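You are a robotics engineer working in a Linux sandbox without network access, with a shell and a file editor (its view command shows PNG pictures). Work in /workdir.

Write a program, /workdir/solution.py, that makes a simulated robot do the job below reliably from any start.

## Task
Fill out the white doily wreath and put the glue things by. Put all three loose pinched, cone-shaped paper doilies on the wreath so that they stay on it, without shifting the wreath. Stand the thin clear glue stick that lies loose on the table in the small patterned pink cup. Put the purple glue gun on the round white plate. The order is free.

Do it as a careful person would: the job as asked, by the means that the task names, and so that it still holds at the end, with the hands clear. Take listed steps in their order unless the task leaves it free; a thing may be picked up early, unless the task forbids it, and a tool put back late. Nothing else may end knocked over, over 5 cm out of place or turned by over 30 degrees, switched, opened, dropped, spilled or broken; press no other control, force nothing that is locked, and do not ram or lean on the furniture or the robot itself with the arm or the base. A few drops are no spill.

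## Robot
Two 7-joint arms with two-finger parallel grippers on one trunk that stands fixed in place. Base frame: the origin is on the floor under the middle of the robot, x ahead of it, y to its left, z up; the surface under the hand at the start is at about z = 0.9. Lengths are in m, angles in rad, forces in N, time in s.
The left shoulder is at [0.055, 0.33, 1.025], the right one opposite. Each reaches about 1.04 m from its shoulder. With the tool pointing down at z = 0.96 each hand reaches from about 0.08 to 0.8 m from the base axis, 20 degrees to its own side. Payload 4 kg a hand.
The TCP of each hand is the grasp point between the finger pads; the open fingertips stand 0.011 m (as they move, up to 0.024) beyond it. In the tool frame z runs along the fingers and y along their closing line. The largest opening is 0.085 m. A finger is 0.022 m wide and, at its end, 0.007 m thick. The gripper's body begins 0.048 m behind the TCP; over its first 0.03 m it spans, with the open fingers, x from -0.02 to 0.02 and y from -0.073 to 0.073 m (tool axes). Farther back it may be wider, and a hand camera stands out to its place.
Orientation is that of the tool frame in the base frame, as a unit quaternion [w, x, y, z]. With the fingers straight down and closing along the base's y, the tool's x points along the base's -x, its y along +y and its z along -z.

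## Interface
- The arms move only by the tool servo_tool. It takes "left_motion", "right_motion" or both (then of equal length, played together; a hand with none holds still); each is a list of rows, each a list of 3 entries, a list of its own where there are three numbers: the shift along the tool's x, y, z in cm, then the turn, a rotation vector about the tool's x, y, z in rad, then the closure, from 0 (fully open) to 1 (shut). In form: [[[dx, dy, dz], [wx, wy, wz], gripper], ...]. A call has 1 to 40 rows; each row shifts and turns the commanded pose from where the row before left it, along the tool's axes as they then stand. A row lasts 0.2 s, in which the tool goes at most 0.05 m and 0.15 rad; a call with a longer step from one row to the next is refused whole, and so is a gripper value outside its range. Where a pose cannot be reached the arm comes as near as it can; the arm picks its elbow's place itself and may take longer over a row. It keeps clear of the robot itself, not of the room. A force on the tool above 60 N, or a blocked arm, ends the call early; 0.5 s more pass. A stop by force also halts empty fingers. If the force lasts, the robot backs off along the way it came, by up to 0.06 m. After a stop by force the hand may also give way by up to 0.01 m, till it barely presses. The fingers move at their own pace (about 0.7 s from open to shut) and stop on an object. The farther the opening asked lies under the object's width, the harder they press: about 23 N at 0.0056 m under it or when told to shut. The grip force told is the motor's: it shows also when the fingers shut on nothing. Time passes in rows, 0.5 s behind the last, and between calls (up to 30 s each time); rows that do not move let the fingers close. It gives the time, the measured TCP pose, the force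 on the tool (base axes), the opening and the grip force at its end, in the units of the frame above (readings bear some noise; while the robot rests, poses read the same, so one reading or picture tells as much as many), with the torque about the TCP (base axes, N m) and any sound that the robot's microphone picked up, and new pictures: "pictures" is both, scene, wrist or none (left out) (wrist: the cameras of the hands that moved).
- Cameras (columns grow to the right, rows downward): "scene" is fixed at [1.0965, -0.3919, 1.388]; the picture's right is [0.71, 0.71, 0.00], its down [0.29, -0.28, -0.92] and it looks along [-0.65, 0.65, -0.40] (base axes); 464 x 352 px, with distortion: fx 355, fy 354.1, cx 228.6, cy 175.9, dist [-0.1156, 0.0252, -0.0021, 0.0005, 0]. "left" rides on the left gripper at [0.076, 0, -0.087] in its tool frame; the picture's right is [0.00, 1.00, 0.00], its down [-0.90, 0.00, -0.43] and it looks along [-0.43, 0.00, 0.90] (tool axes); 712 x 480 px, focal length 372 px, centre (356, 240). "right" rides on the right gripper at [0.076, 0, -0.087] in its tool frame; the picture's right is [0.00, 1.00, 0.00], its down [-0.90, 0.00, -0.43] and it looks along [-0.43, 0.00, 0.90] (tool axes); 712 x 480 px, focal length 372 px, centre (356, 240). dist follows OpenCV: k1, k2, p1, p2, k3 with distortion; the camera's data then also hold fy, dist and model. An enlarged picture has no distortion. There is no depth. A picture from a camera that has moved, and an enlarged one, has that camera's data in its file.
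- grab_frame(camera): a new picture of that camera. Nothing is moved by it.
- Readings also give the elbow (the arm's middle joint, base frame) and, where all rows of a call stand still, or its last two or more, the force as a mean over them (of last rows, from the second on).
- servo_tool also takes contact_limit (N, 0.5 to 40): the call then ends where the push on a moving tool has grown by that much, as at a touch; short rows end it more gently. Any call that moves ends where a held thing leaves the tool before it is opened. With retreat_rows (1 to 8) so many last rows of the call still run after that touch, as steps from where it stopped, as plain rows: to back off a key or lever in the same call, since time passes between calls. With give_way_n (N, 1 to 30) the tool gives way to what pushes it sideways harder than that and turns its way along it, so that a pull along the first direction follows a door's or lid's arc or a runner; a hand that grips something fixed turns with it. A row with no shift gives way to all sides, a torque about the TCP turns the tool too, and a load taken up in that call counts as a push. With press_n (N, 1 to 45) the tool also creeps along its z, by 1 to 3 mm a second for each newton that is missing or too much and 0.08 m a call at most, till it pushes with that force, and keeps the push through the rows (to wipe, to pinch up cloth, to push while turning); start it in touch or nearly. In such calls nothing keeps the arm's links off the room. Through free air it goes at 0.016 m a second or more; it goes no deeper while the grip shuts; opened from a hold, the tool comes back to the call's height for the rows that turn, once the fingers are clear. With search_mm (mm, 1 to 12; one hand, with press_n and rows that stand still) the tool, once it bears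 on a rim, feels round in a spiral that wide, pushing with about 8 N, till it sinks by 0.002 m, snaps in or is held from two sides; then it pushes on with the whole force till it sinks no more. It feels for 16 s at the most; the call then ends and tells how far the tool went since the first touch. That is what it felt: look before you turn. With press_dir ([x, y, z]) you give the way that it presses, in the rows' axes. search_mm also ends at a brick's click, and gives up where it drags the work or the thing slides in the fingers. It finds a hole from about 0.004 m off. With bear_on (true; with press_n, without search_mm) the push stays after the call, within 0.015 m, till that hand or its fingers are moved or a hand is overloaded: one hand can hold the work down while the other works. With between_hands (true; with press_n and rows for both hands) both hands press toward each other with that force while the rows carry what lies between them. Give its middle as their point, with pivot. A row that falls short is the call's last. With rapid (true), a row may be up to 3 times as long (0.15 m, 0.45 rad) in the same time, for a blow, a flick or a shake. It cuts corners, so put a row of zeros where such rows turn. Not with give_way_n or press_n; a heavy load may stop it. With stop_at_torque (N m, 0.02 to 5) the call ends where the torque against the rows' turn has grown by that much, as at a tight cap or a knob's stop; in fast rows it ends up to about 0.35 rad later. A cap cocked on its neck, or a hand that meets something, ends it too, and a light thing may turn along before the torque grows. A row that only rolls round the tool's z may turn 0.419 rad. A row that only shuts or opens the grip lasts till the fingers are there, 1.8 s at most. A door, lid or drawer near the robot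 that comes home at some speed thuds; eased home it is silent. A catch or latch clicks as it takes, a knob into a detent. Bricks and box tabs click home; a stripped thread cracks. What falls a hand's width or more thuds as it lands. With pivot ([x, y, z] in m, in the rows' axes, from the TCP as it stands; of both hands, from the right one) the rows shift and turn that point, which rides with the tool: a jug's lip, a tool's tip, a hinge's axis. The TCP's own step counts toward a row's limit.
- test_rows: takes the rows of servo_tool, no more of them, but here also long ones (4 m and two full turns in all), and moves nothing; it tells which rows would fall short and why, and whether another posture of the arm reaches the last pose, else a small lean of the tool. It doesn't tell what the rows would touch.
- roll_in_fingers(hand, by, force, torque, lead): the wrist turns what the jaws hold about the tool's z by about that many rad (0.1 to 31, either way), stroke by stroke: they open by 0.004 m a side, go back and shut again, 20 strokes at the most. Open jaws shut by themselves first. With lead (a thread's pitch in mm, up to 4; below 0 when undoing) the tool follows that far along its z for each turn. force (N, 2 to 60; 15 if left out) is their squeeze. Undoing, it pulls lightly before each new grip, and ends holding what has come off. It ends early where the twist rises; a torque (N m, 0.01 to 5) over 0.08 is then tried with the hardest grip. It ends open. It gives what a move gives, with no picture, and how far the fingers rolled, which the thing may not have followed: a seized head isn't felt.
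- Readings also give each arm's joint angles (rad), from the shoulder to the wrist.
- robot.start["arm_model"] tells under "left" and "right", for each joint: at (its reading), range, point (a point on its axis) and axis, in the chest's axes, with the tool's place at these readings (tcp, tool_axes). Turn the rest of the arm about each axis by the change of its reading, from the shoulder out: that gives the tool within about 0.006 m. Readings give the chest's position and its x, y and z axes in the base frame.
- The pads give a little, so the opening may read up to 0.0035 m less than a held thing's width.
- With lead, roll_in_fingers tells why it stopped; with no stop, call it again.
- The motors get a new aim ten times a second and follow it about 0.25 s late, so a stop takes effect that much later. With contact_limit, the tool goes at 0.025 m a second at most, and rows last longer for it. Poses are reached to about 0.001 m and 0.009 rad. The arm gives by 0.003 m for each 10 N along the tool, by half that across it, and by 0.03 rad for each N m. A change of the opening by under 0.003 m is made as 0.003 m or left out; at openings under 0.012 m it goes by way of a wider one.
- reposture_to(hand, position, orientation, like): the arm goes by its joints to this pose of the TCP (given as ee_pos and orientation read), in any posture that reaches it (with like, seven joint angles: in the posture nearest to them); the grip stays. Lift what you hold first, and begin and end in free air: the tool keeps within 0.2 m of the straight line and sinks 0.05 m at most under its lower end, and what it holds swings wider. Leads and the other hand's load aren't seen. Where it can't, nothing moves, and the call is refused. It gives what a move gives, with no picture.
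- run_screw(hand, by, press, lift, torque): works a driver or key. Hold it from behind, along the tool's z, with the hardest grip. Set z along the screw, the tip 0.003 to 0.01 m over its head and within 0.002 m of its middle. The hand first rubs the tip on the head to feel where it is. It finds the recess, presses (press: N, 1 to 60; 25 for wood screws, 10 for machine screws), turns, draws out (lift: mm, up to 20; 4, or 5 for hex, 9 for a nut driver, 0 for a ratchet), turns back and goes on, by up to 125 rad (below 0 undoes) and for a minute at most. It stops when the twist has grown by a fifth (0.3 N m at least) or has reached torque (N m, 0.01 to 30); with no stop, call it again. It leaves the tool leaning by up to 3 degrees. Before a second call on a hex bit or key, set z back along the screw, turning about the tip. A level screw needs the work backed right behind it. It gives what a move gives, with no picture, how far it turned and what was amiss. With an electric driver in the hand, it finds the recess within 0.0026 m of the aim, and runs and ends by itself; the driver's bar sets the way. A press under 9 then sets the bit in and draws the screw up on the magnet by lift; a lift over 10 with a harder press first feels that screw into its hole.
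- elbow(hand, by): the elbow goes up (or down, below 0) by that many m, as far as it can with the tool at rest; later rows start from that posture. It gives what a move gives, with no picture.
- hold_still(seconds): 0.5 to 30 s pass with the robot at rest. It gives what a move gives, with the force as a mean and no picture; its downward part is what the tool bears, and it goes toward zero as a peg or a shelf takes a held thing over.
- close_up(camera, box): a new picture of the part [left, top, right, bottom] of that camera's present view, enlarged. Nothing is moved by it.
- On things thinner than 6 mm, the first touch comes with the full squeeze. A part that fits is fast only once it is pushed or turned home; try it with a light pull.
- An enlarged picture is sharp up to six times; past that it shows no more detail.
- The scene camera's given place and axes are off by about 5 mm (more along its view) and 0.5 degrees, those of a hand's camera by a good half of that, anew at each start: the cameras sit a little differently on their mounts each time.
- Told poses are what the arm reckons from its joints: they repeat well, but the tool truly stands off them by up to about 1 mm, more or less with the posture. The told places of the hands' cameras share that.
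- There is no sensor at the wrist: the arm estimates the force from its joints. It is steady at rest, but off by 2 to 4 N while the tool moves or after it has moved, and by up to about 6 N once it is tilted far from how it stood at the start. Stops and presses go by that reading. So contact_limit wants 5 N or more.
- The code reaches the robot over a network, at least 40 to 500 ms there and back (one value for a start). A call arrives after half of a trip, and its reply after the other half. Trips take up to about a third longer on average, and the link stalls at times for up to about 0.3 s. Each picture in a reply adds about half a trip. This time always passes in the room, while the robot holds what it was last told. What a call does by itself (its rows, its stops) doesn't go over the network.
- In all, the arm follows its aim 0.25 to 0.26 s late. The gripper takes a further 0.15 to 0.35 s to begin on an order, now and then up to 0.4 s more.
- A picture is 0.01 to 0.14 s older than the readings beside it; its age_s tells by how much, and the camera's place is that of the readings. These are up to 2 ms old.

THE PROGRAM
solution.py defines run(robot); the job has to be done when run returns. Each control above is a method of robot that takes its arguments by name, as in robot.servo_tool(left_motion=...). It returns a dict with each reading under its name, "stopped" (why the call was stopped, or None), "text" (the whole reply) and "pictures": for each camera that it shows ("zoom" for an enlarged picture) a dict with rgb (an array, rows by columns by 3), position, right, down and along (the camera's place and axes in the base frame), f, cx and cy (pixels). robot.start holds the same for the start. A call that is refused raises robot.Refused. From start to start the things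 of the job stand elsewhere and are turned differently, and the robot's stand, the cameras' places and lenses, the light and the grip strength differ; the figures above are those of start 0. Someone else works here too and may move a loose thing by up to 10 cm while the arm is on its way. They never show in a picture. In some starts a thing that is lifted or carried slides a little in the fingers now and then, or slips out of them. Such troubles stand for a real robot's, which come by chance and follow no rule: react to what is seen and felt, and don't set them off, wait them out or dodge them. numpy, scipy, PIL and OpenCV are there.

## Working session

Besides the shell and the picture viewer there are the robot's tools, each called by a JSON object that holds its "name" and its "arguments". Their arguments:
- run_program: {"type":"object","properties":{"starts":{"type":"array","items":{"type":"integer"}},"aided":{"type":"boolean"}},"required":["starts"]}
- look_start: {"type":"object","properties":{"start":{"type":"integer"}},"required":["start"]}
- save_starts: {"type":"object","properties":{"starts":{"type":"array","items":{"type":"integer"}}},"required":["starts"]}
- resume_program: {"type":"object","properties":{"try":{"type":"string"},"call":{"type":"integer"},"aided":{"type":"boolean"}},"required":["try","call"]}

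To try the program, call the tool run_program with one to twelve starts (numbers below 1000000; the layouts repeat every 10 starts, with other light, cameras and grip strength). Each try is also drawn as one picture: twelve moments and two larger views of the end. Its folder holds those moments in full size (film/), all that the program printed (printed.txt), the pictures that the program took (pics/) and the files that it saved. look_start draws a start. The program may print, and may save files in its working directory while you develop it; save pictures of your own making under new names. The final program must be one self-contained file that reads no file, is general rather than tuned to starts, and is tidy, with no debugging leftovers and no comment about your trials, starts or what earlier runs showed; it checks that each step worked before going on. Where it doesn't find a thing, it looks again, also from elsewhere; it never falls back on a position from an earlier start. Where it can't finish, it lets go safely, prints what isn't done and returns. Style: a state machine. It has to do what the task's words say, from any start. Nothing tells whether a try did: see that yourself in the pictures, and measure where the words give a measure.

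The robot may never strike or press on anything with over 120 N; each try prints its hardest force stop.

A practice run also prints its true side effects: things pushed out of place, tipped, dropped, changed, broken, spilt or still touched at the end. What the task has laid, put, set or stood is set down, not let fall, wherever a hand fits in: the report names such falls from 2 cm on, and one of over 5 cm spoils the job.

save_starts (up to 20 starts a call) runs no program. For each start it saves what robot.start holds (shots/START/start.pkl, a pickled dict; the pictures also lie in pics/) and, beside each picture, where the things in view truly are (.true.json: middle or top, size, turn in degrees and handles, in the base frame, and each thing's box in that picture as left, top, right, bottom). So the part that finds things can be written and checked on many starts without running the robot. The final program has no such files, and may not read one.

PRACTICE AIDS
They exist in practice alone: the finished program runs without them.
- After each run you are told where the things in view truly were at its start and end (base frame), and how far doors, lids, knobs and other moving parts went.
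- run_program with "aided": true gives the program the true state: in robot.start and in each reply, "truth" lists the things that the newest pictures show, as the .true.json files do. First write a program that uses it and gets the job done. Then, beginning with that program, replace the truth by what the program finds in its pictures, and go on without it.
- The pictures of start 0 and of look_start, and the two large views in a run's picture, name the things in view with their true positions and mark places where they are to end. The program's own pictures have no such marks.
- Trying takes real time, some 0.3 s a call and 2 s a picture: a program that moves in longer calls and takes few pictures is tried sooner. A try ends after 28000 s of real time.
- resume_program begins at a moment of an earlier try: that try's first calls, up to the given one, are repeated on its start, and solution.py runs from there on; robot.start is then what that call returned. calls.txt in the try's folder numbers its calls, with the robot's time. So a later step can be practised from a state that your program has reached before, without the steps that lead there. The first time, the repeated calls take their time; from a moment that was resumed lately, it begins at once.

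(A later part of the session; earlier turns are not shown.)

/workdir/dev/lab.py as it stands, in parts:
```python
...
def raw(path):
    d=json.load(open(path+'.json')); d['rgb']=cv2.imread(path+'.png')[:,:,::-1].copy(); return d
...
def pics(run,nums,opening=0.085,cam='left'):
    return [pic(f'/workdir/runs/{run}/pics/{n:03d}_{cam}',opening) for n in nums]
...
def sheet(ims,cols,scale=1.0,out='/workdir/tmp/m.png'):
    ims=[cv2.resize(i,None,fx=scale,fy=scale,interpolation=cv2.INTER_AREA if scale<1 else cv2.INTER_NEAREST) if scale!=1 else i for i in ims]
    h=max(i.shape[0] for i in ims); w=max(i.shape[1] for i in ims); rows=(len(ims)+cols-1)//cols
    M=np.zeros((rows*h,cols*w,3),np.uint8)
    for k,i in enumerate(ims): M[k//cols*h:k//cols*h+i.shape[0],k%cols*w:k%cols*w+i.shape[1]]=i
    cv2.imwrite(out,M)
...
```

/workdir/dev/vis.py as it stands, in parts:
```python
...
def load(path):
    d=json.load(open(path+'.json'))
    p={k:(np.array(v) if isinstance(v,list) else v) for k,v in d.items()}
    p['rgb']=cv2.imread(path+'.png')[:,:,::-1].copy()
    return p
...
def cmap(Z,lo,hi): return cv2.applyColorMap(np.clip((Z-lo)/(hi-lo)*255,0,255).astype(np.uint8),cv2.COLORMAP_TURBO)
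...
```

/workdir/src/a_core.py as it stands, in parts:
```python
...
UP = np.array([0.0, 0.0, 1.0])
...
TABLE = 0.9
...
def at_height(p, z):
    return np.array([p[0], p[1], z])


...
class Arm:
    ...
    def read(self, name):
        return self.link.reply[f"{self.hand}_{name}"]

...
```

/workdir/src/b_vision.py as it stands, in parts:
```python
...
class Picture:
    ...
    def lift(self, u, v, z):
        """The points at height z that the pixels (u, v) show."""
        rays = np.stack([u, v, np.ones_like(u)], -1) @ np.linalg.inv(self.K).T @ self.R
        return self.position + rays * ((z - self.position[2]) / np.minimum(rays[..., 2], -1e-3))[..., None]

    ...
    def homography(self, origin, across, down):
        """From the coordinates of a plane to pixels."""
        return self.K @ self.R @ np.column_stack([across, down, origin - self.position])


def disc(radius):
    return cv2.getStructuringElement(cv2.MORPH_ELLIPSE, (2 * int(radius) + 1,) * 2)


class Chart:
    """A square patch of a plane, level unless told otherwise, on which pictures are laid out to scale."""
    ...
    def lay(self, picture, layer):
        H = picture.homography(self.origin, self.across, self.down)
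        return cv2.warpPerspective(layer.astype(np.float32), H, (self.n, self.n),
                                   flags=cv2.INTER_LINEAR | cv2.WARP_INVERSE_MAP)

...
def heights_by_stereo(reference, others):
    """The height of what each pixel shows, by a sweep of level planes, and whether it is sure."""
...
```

View /workdir/tmp/m.png

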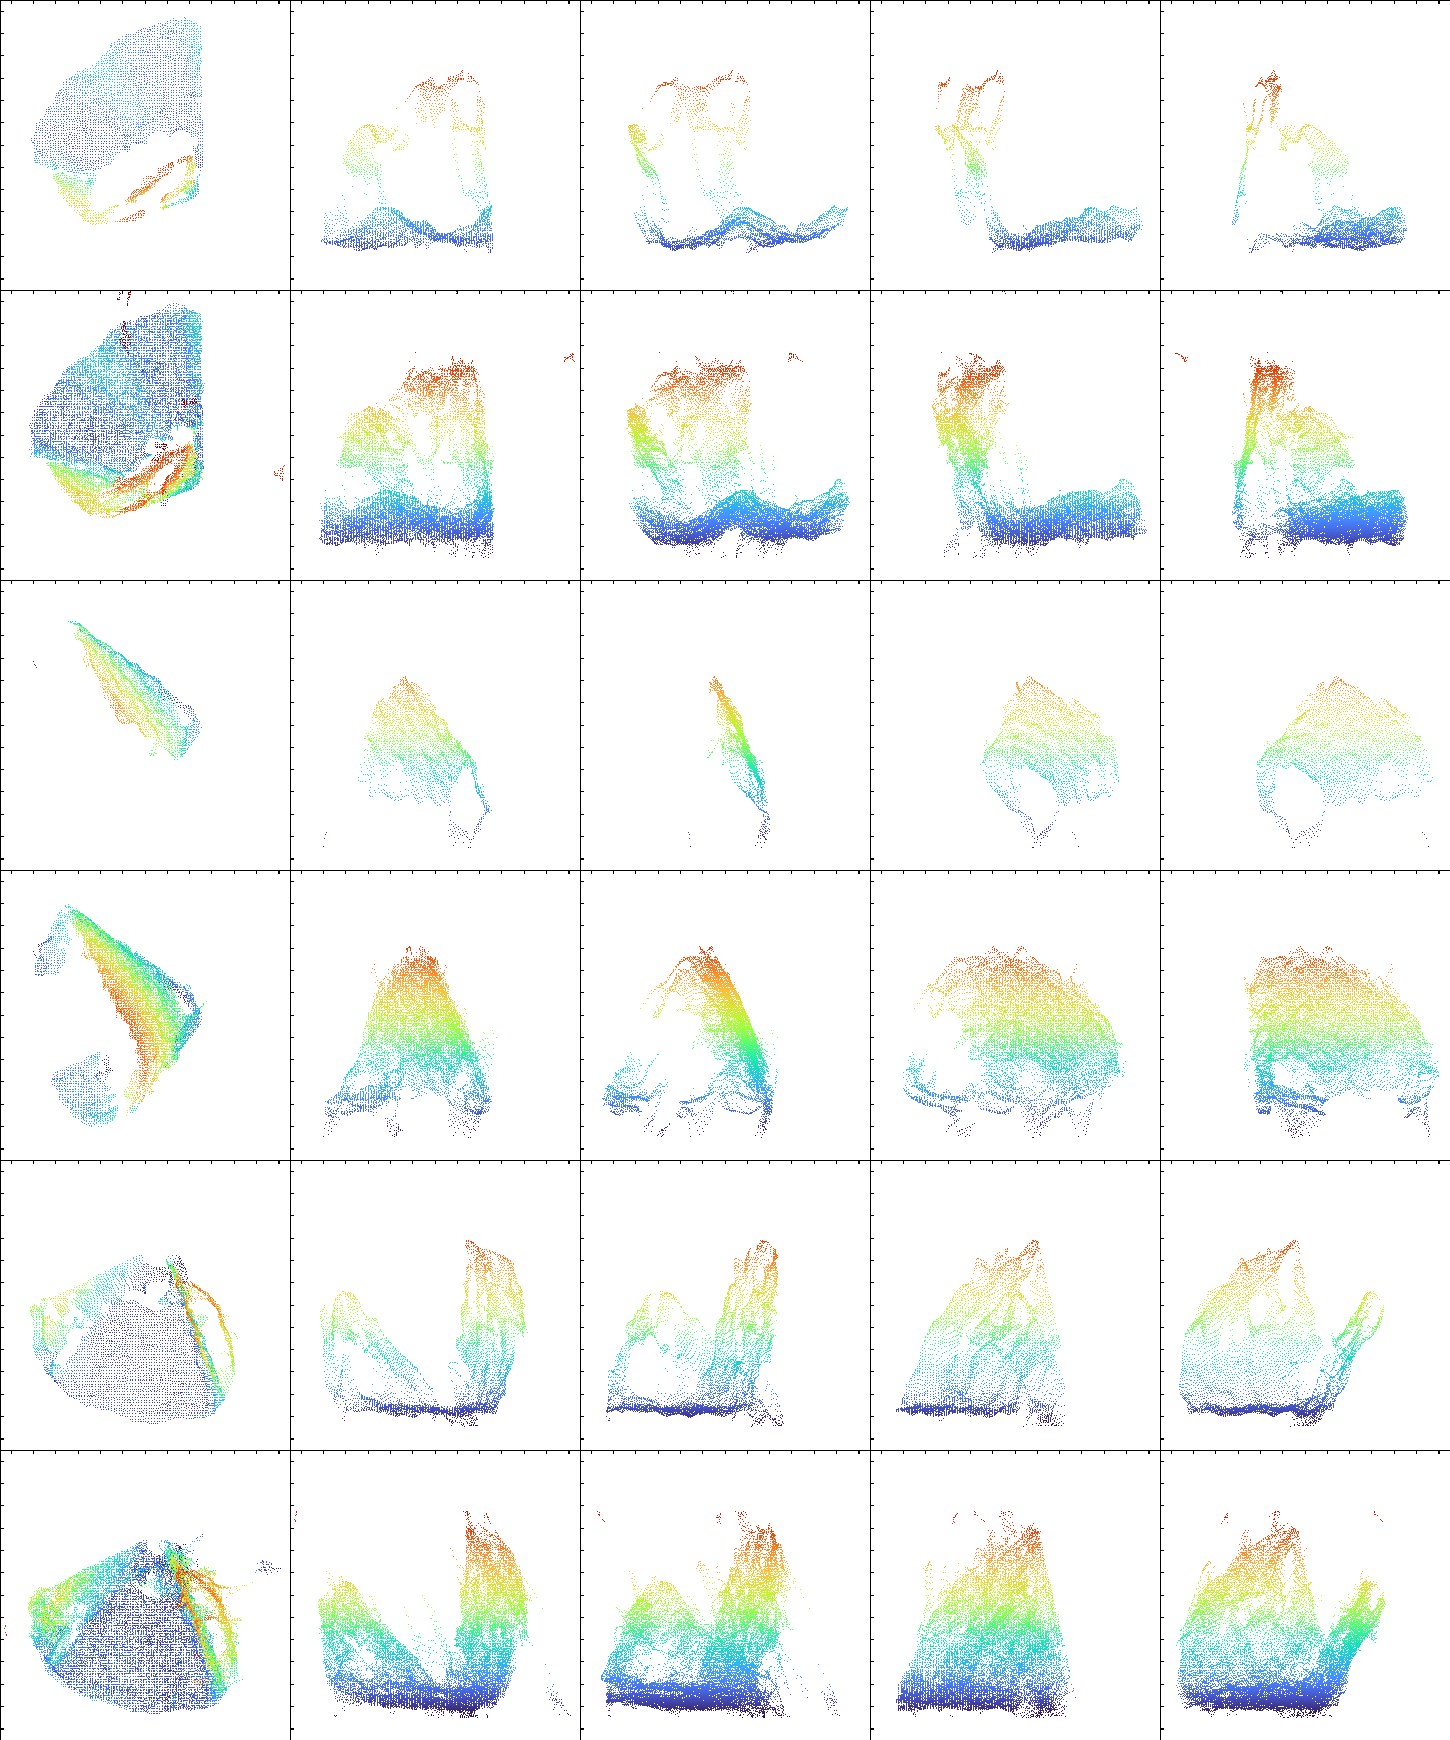

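View /workdir/tmp/m2.png

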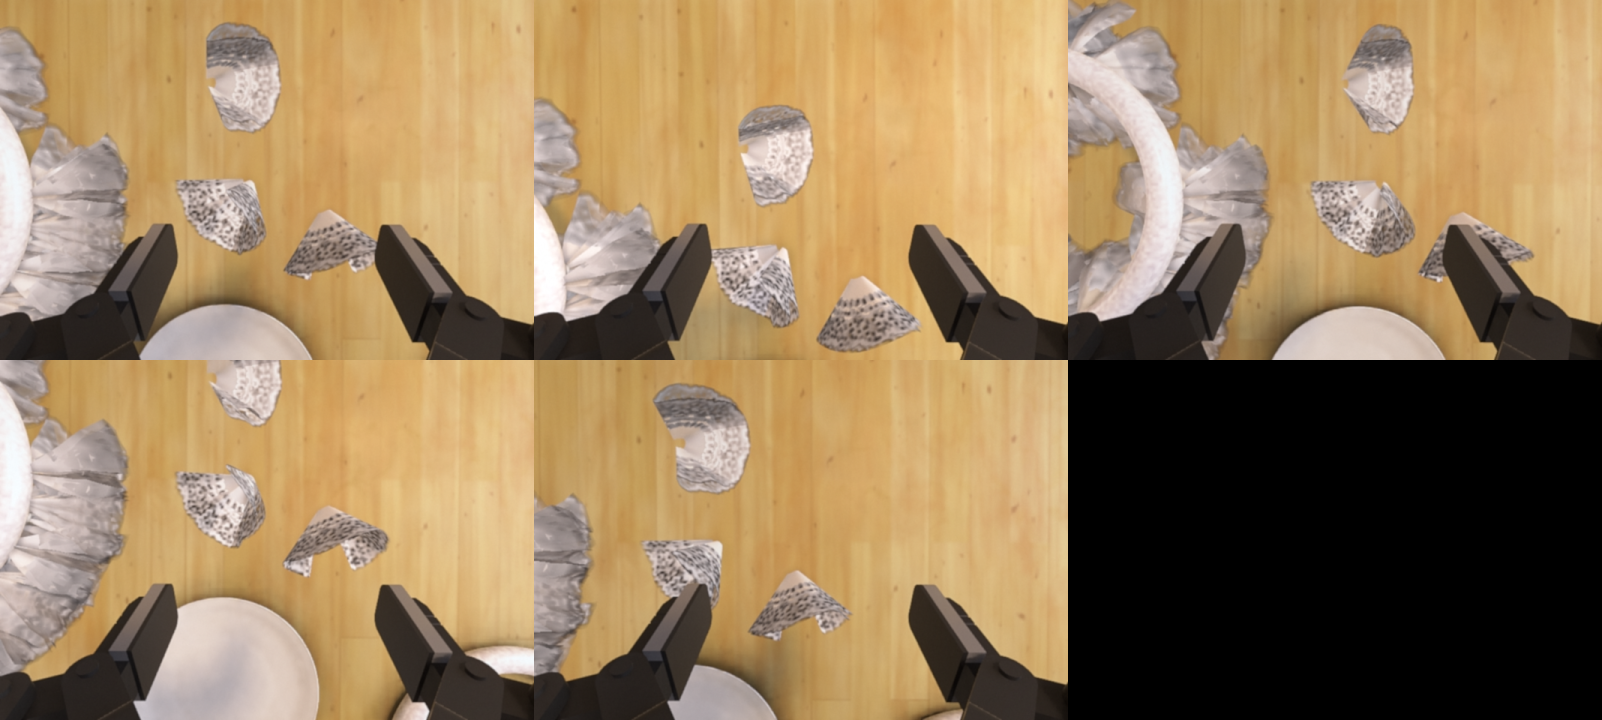

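```bash
cd /workdir; python3 - <<'EOF'
import json,glob
for s in range(10):
    things={}
    for f in glob.glob(f'shots/{s}/pics/*.true.json'):
        d=json.load(open(f))
        for t in (d if isinstance(d,list) else d.get('things',d.get('truth',[]))):
            things[(t['name'],tuple(t.get('centre',t.get('top',[]))))]=t
    print(s,'; '.join(f"{k[0][:14]} {k[1][:2]}" for k in sorted(things) if k[0] in ('doily wreath','side plate','small cup','glue stick','hot glue gun','pinched doily')))
print(json.dumps(list(things.values()))[:3000])
EOF
```

```text
0 doily wreath (0.593, 0.341); glue stick (0.194, 0.126); hot glue gun (0.228, 0.328); pinched doily (0.55, -0.055); pinched doily (0.583, 0.048); pinched doily (0.708, 0.048); side plate (0.38, 0.06); small cup (0.162, 0.011)
1 doily wreath (0.593, 0.341); glue stick (0.194, 0.126); hot glue gun (0.228, 0.328); pinched doily (0.55, -0.055); pinched doily (0.583, 0.048); pinched doily (0.708, 0.048); side plate (0.384, 0.01); small cup (0.166, -0.062)
2 doily wreath (0.693, 0.391); glue stick (0.294, 0.176); hot glue gun (0.328, 0.378); pinched doily (0.65, -0.005); pinched doily (0.683, 0.098); pinched doily (0.808, 0.098); side plate (0.48, 0.11); small cup (0.263, -0.004)
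3 doily wreath (0.643, 0.391); glue stick (0.244, 0.176); hot glue gun (0.278, 0.378); pinched doily (0.6, -0.005); pinched doily (0.633, 0.098); pinched doily (0.758, 0.098); side plate (0.43, 0.11); small cup (0.248, 0.084)
4 doily wreath (0.593, 0.391); glue stick (0.194, 0.176); hot glue gun (0.228, 0.378); pinched doily (0.55, -0.005); pinched doily (0.583, 0.098); pinched doily (0.708, 0.098); side plate (0.38, 0.11); small cup (0.21, 0.056)
5 doily wreath (0.693, 0.441); glue stick (0.294, 0.226); hot glue gun (0.328, 0.428); pinched doily (0.65, 0.045); pinched doily (0.683, 0.148); pinched doily (0.808, 0.148); side plate (0.48, 0.16); small cup (0.312, 0.089)
6 doily wreath (0.643, 0.341); glue stick (0.244, 0.126); hot glue gun (0.278, 0.328); pinched doily (0.6, -0.055); pinched doily (0.633, 0.048); pinched doily (0.758, 0.048); side plate (0.43, 0.06); small cup (0.245, -0.056)
7 doily wreath (0.643, 0.441); glue stick (0.244, 0.226); hot glue gun (0.278, 0.428); pinched doily (0.6, 0.045); pinched doily (0.633, 0.148); pinched doily (0.758, 0.148); side plate (0.43, 0.16); small cup (0.213, 0.056)
8 doily wreath (0.643, 0.341); glue stick (0.244, 0.126); hot glue gun (0.278, 0.328); pinched doily (0.6, -0.055); pinched doily (0.633, 0.048); pinched doily (0.758, 0.048); side plate (0.43, 0.06); small cup (0.258, 0.009)
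9 doily wreath (0.693, 0.441); glue stick (0.294, 0.226); hot glue gun (0.328, 0.428); pinched doily (0.65, 0.045); pinched doily (0.683, 0.148); pinched doily (0.808, 0.148); side plate (0.48, 0.16); small cup (0.286, 0.136)
[{"name": "pinched doily", "centre": [0.683, 0.148, 0.919], "corners": [[0.706, 0.213, 0.911], [0.646, 0.183, 0.905], [0.648, 0.122, 0.954], [0.706, 0.13, 0.91]], "top_z": 0.982, "own_corners": [[0.655, 0.124, 0.962], [0.658, 0.192, 0.921], [0.669, 0.202, 0.906], [0.648, 0.122, 0.954]], "lies_open": 0.33, "box": [168, 381, 253, 462]}, {"name": "doily wreath", "centre": [0.693, 0.441, 0.958], "size": [0.398, 0.406, 0.117], "yaw": 0.0, "tilt": 0, "foot_top_z": [0.9, 1.017], "box": [261, 323, 514, 480]}, {"name": "pinched doily", "centre": [0.65, 0.045, 0.922], "corners": [[0.617, 0.099, 0.927], [0.605, 0.02, 0.902], [0.631, -0.01, 0.917], [0.676, 0.051, 0.909]], "top_z": 0.972, "own_corners": [[0.616, 0.094, 0.932], [0.634, 0.0, 0.942], [0.634, -0.008, 0.929], [0.62, 0.091, 0.942]], "lies_open": 0.24}, {"name": "pinched doily", "centre": [0.808, 0.148, 0.917], "corners": [[0.815, 0.179, 0.911], [0.756, 0.153, 0.95], [0.787, 0.104, 0.903], [0.849, 0.114, 0.931]], "top_z": 0.981, "own_corners": [[0.837, 0.121, 0.951], [0.767, 0.115, 0.906], [0.756, 0.126, 0.913], [0.849, 0.12, 0.942]], "lies_open": 0.32, "box": [194, 441, 240, 480]}, {"name": "glue stick", "centre": [0.294, 0.226, 0.903], "size": [0.102, 0.007, 0.007], "yaw": 100.0, "tilt": 9, "foot_top_z": [0.899, 0.907], "box": [178, 145, 269, 166]}, {"name": "candle cup", "top": [0.286, 0.136, 0.904], "size": [0.024, 0.024], "yaw": 2.0}, {"name": "hot glue gun", "centre": [0.328, 0.428, 0.92], "size": [0.097, 0.05, 0.101], "yaw": -40.0, "tilt": 44, "foot_top_z": [0.85, 0.99], "handles": [[0.3, 0.451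, 0.93]], "box": [363, 139, 457, 227]}, {"name": "side plate", "centre": [0.48, 0.16, 0.91], "size": [0.2, 0.197, 0.02], "yaw": 0.0, "tilt": 0, "foot_top_z": [0.9, 0.92], "box": [108, 233, 267, 363]}, {"name": "glue stick in the gun", "centre": [0.325, 0.43, 0.969], "moves": "slides", "axis": [0.55, -0.46, -0.69], "now": 0.0, "shut_open": [0.0, 0.036], "box": [418, 188, 444, 205]}, {"name": "glue gun trigger", "centre": [0.323, 0.432, 0.925], "handles": [[0.322, 0.434, 0.92]], "moves": "slides", "axis": [-0.55, 0.46, 0.69], "now": -0.0, "shut_open": [0.0, 0.008], "box": [403, 176, 415, 193]}, {"name": "bare foam ring", "centre": [0.4, -0.14, 0.913], "size": [0.265, 0.265, 0.037], "yaw": 0.0, "tilt": 0, "foot_top_z": [0.895, 0.931], "box": [0, 187, 46, 327]}, {"name": "small cup", "centre": [0.286, 0.136, 0.935], "size": [0.046, 0.045, 0.07], "yaw": 2.0, "tilt": 0, "foot_top_z": [0.9, 0.97], "box": [77, 130, 159, 186]}, {"name": "spare ribbon", "centre": [0.455, -0.33, 0.9], "corners": [[0.635, -0.316, 0.9], [0.276, -0.306, 0.9], [0.275, -0.344, 0.9], [0.634, -0.354, 0.9]], "top_z": 0.9, "own_corners": [[0.634, -0.354, 0.9], [0.635, -0.316, 0.9], [0.276, -0.306, 0.9], [0.275, -0.344, 0.9]], "lies_open": 1.0}]
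```

```bash
cd /workdir; cat > tmp/t3.py <<'EOF'
exec(open('/workdir/dev/lab.py').read())
ims=[]
for run,s,W in (('004_start0',(5,6,7),(0.593,0.341)),('006_start9',(4,5,6),(0.693,0.441)),('006_start1',(4,5,6),(0.593,0.341)),('006_start3',(4,5,6),(0.643,0.391))):
    P=pics(run,s); z,sure=heights_by_stereo(P[0],P[1:])
    v,u=np.nonzero(sure&P[0].pale); X=P[0].lift(u,v,z[v,u]); X=X[X[:,2]>0.89]
    ch=Chart(at_height(W,0.98),0.3,0.001)
    im=np.dstack([ch.lay(P[0],P[0].rgb[...,k]) for k in (2,1,0)]).astype(np.uint8)
    for r in (0.103,0.131,0.215): cv2.circle(im,(300,300),int(r*1000),(0,0,255),1)
    H=np.zeros((601,601),np.float32); ij=np.round((X[:,:2]-W)/0.001+300).astype(int); ok=((ij>=0)&(ij<601)).all(1)
    np.maximum.at(H,(ij[ok,1],ij[ok,0]),X[ok,2]); H=cv2.dilate(H,np.ones((2,2)))
    h=cmap(H,0.89,1.02); h[H==0]=0
    for r in (0.103,0.131,0.215): cv2.circle(h,(300,300),int(r*1000),(255,255,255),1)
    ims+=[im,h]
sheet(ims,4,0.75)
EOF
python3 tmp/t3.py
```

```text
(no output)
```

View /workdir/tmp/m.png

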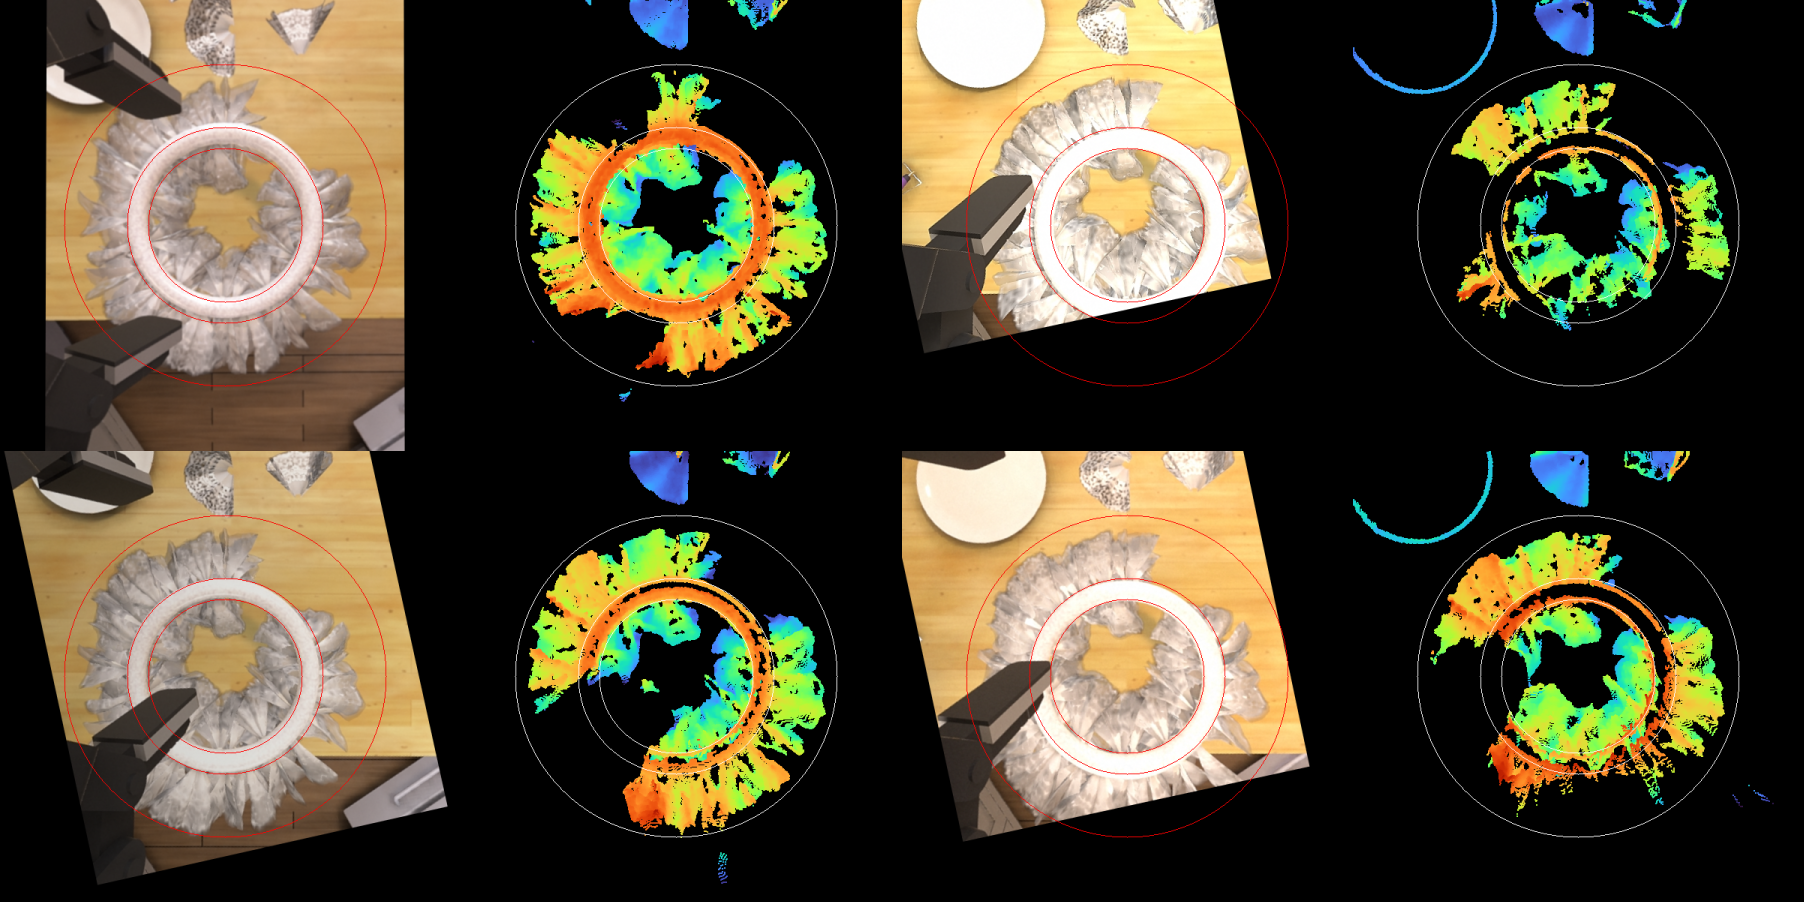

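```bash
cd /workdir; cat > tmp/t4.py <<'EOF'
exec(open('/workdir/dev/lab.py').read())
def resid(a,b):
    level=lambda p: p.homography(TABLE*UP,[1,0,0],[0,1,0])
    H=level(b)@np.linalg.inv(level(a))
    w=cv2.warpPerspective(b.grey,H,a.size,flags=cv2.INTER_LINEAR|cv2.WARP_INVERSE_MAP)
    m=cv2.warpPerspective(b.wood.astype(np.uint8),H,a.size,flags=cv2.INTER_NEAREST|cv2.WARP_INVERSE_MAP)&a.wood
    m=cv2.erode(m,disc(12))
    hp=lambda g: np.clip((cv2.GaussianBlur(g,(0,0),0.8)-cv2.GaussianBlur(g,(0,0),4))*8+128,0,255).astype(np.uint8)
    A,B=hp(a.grey),hp(w)
    p=cv2.goodFeaturesToTrack(A,150,0.02,12,mask=m,blockSize=9)
    q,ok,_=cv2.calcOpticalFlowPyrLK(A,B,p,None,winSize=(21,21),maxLevel=1)
    d=(q-p)[ok[:,0]>0,0]; d=d[np.abs(d).max(1)<4]
    return len(d),np.median(d,0).round(2),np.median(np.abs(d-np.median(d,0)),0).round(2)
for run,sets in (('004_start0',[(5,6,7),(11,13,14),(18,13),(19,14)]),('006_start9',[(4,5,6),(7,9,10),(11,12,14),(51,53,54)]),('006_start1',[(4,5,6),(7,9,10),(45,47,48),(49,51,52),(63,64,66)]),('006_start3',[(4,5,6),(7,9,10),(46,48,49)])):
    for s in sets:
        P=pics(run,s); print(run,s,[resid(P[0],o) for o in P[1:]],[raw(f'runs/{run}/pics/{n:03d}_left')['age_s'] for n in s])
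EOF
python3 tmp/t4.py | sed 's/, dtype=float32//g; s/array//g'
```

```text
004_start0 (5, 6, 7) [(31, ([-0.29, -0.04]), ([0.06, 0.23])), (25, ([ 0.31, -0.1 ]), ([0.14, 0.31]))] [0.047, 0.028, 0.043]
004_start0 (11, 13, 14) [(145, ([-0.14,  0.01]), ([0.32, 0.37])), (144, ([ 0.3, -0.2]), ([0.12, 0.26]))] [0.028, 0.045, 0.02]
004_start0 (18, 13) [(140, ([-0.34,  0.27]), ([0.34, 0.33]))] [0.047, 0.045]
004_start0 (19, 14) [(143, ([-0.37, -0.1 ]), ([0.29, 0.3 ]))] [0.026, 0.02]
006_start9 (4, 5, 6) [(127, ([-0.17, -0.22]), ([0.17, 0.22])), (121, ([-0.33, -0.11]), ([0.15, 0.22]))] [0.038, 0.049, 0.04]
006_start9 (7, 9, 10) [(125, ([ 0.14, -0.4 ]), ([0.21, 0.22])), (134, ([-0.07, -0.13]), ([0.18, 0.22]))] [0.038, 0.026, 0.05]
006_start9 (11, 12, 14) [(114, ([ 0.17, -0.42]), ([0.33, 0.37])), (100, ([-0.53, -0.54]), ([0.2 , 0.26]))] [0.026, 0.047, 0.045]
006_start9 (51, 53, 54) [(130, ([ 0.44, -0.73]), ([0.24, 0.29])), (37, ([-0.  , -0.14]), ([0.13, 0.2 ]))] [0.023, 0.048, 0.049]
006_start1 (4, 5, 6) [(124, ([0.11, 0.55]), ([0.09, 0.14])), (118, ([ 0.22, -0.35]), ([0.08, 0.16]))] [0.036, 0.037, 0.038]
006_start1 (7, 9, 10) [(136, ([0.14, 0.61]), ([0.23, 0.21])), (137, ([0.03, 0.01]), ([0.3, 0.3]))] [0.041, 0.042, 0.043]
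006_start1 (45, 47, 48) [(107, ([0.7, 0.5]), ([0.42, 0.26])), (120, ([ 0.43, -0.14]), ([0.55, 0.29]))] [0.049, 0.05, 0.041]
006_start1 (49, 51, 52) [(27, ([0.49, 0.12]), ([0.26, 0.17])), (30, ([ 0.05, -0.7 ]), ([0.27, 0.23]))] [0.021, 0.042, 0.044]
006_start1 (63, 64, 66) [(99, ([-0.28, -0.32]), ([0.51, 0.25])), (90, ([ 0.24, -0.81]), ([0.31, 0.28]))] [0.022, 0.033, 0.044]
006_start3 (4, 5, 6) [(146, ([-0.42,  0.06]), ([0.1 , 0.31])), (147, ([0.11, 0.58]), ([0.14, 0.34]))] [0.034, 0.026, 0.05]
006_start3 (7, 9, 10) [(53, ([-0.04, -0.15]), ([0.21, 0.27])), (50, ([0.03, 0.21]), ([0.18, 0.21]))] [0.029, 0.044, 0.025]
006_start3 (46, 48, 49) [(135, ([-0.39, -0.41]), ([0.66, 0.39])), (128, ([-0.21,  0.51]), ([0.48, 0.32]))] [0.026, 0.041, 0.022]
```

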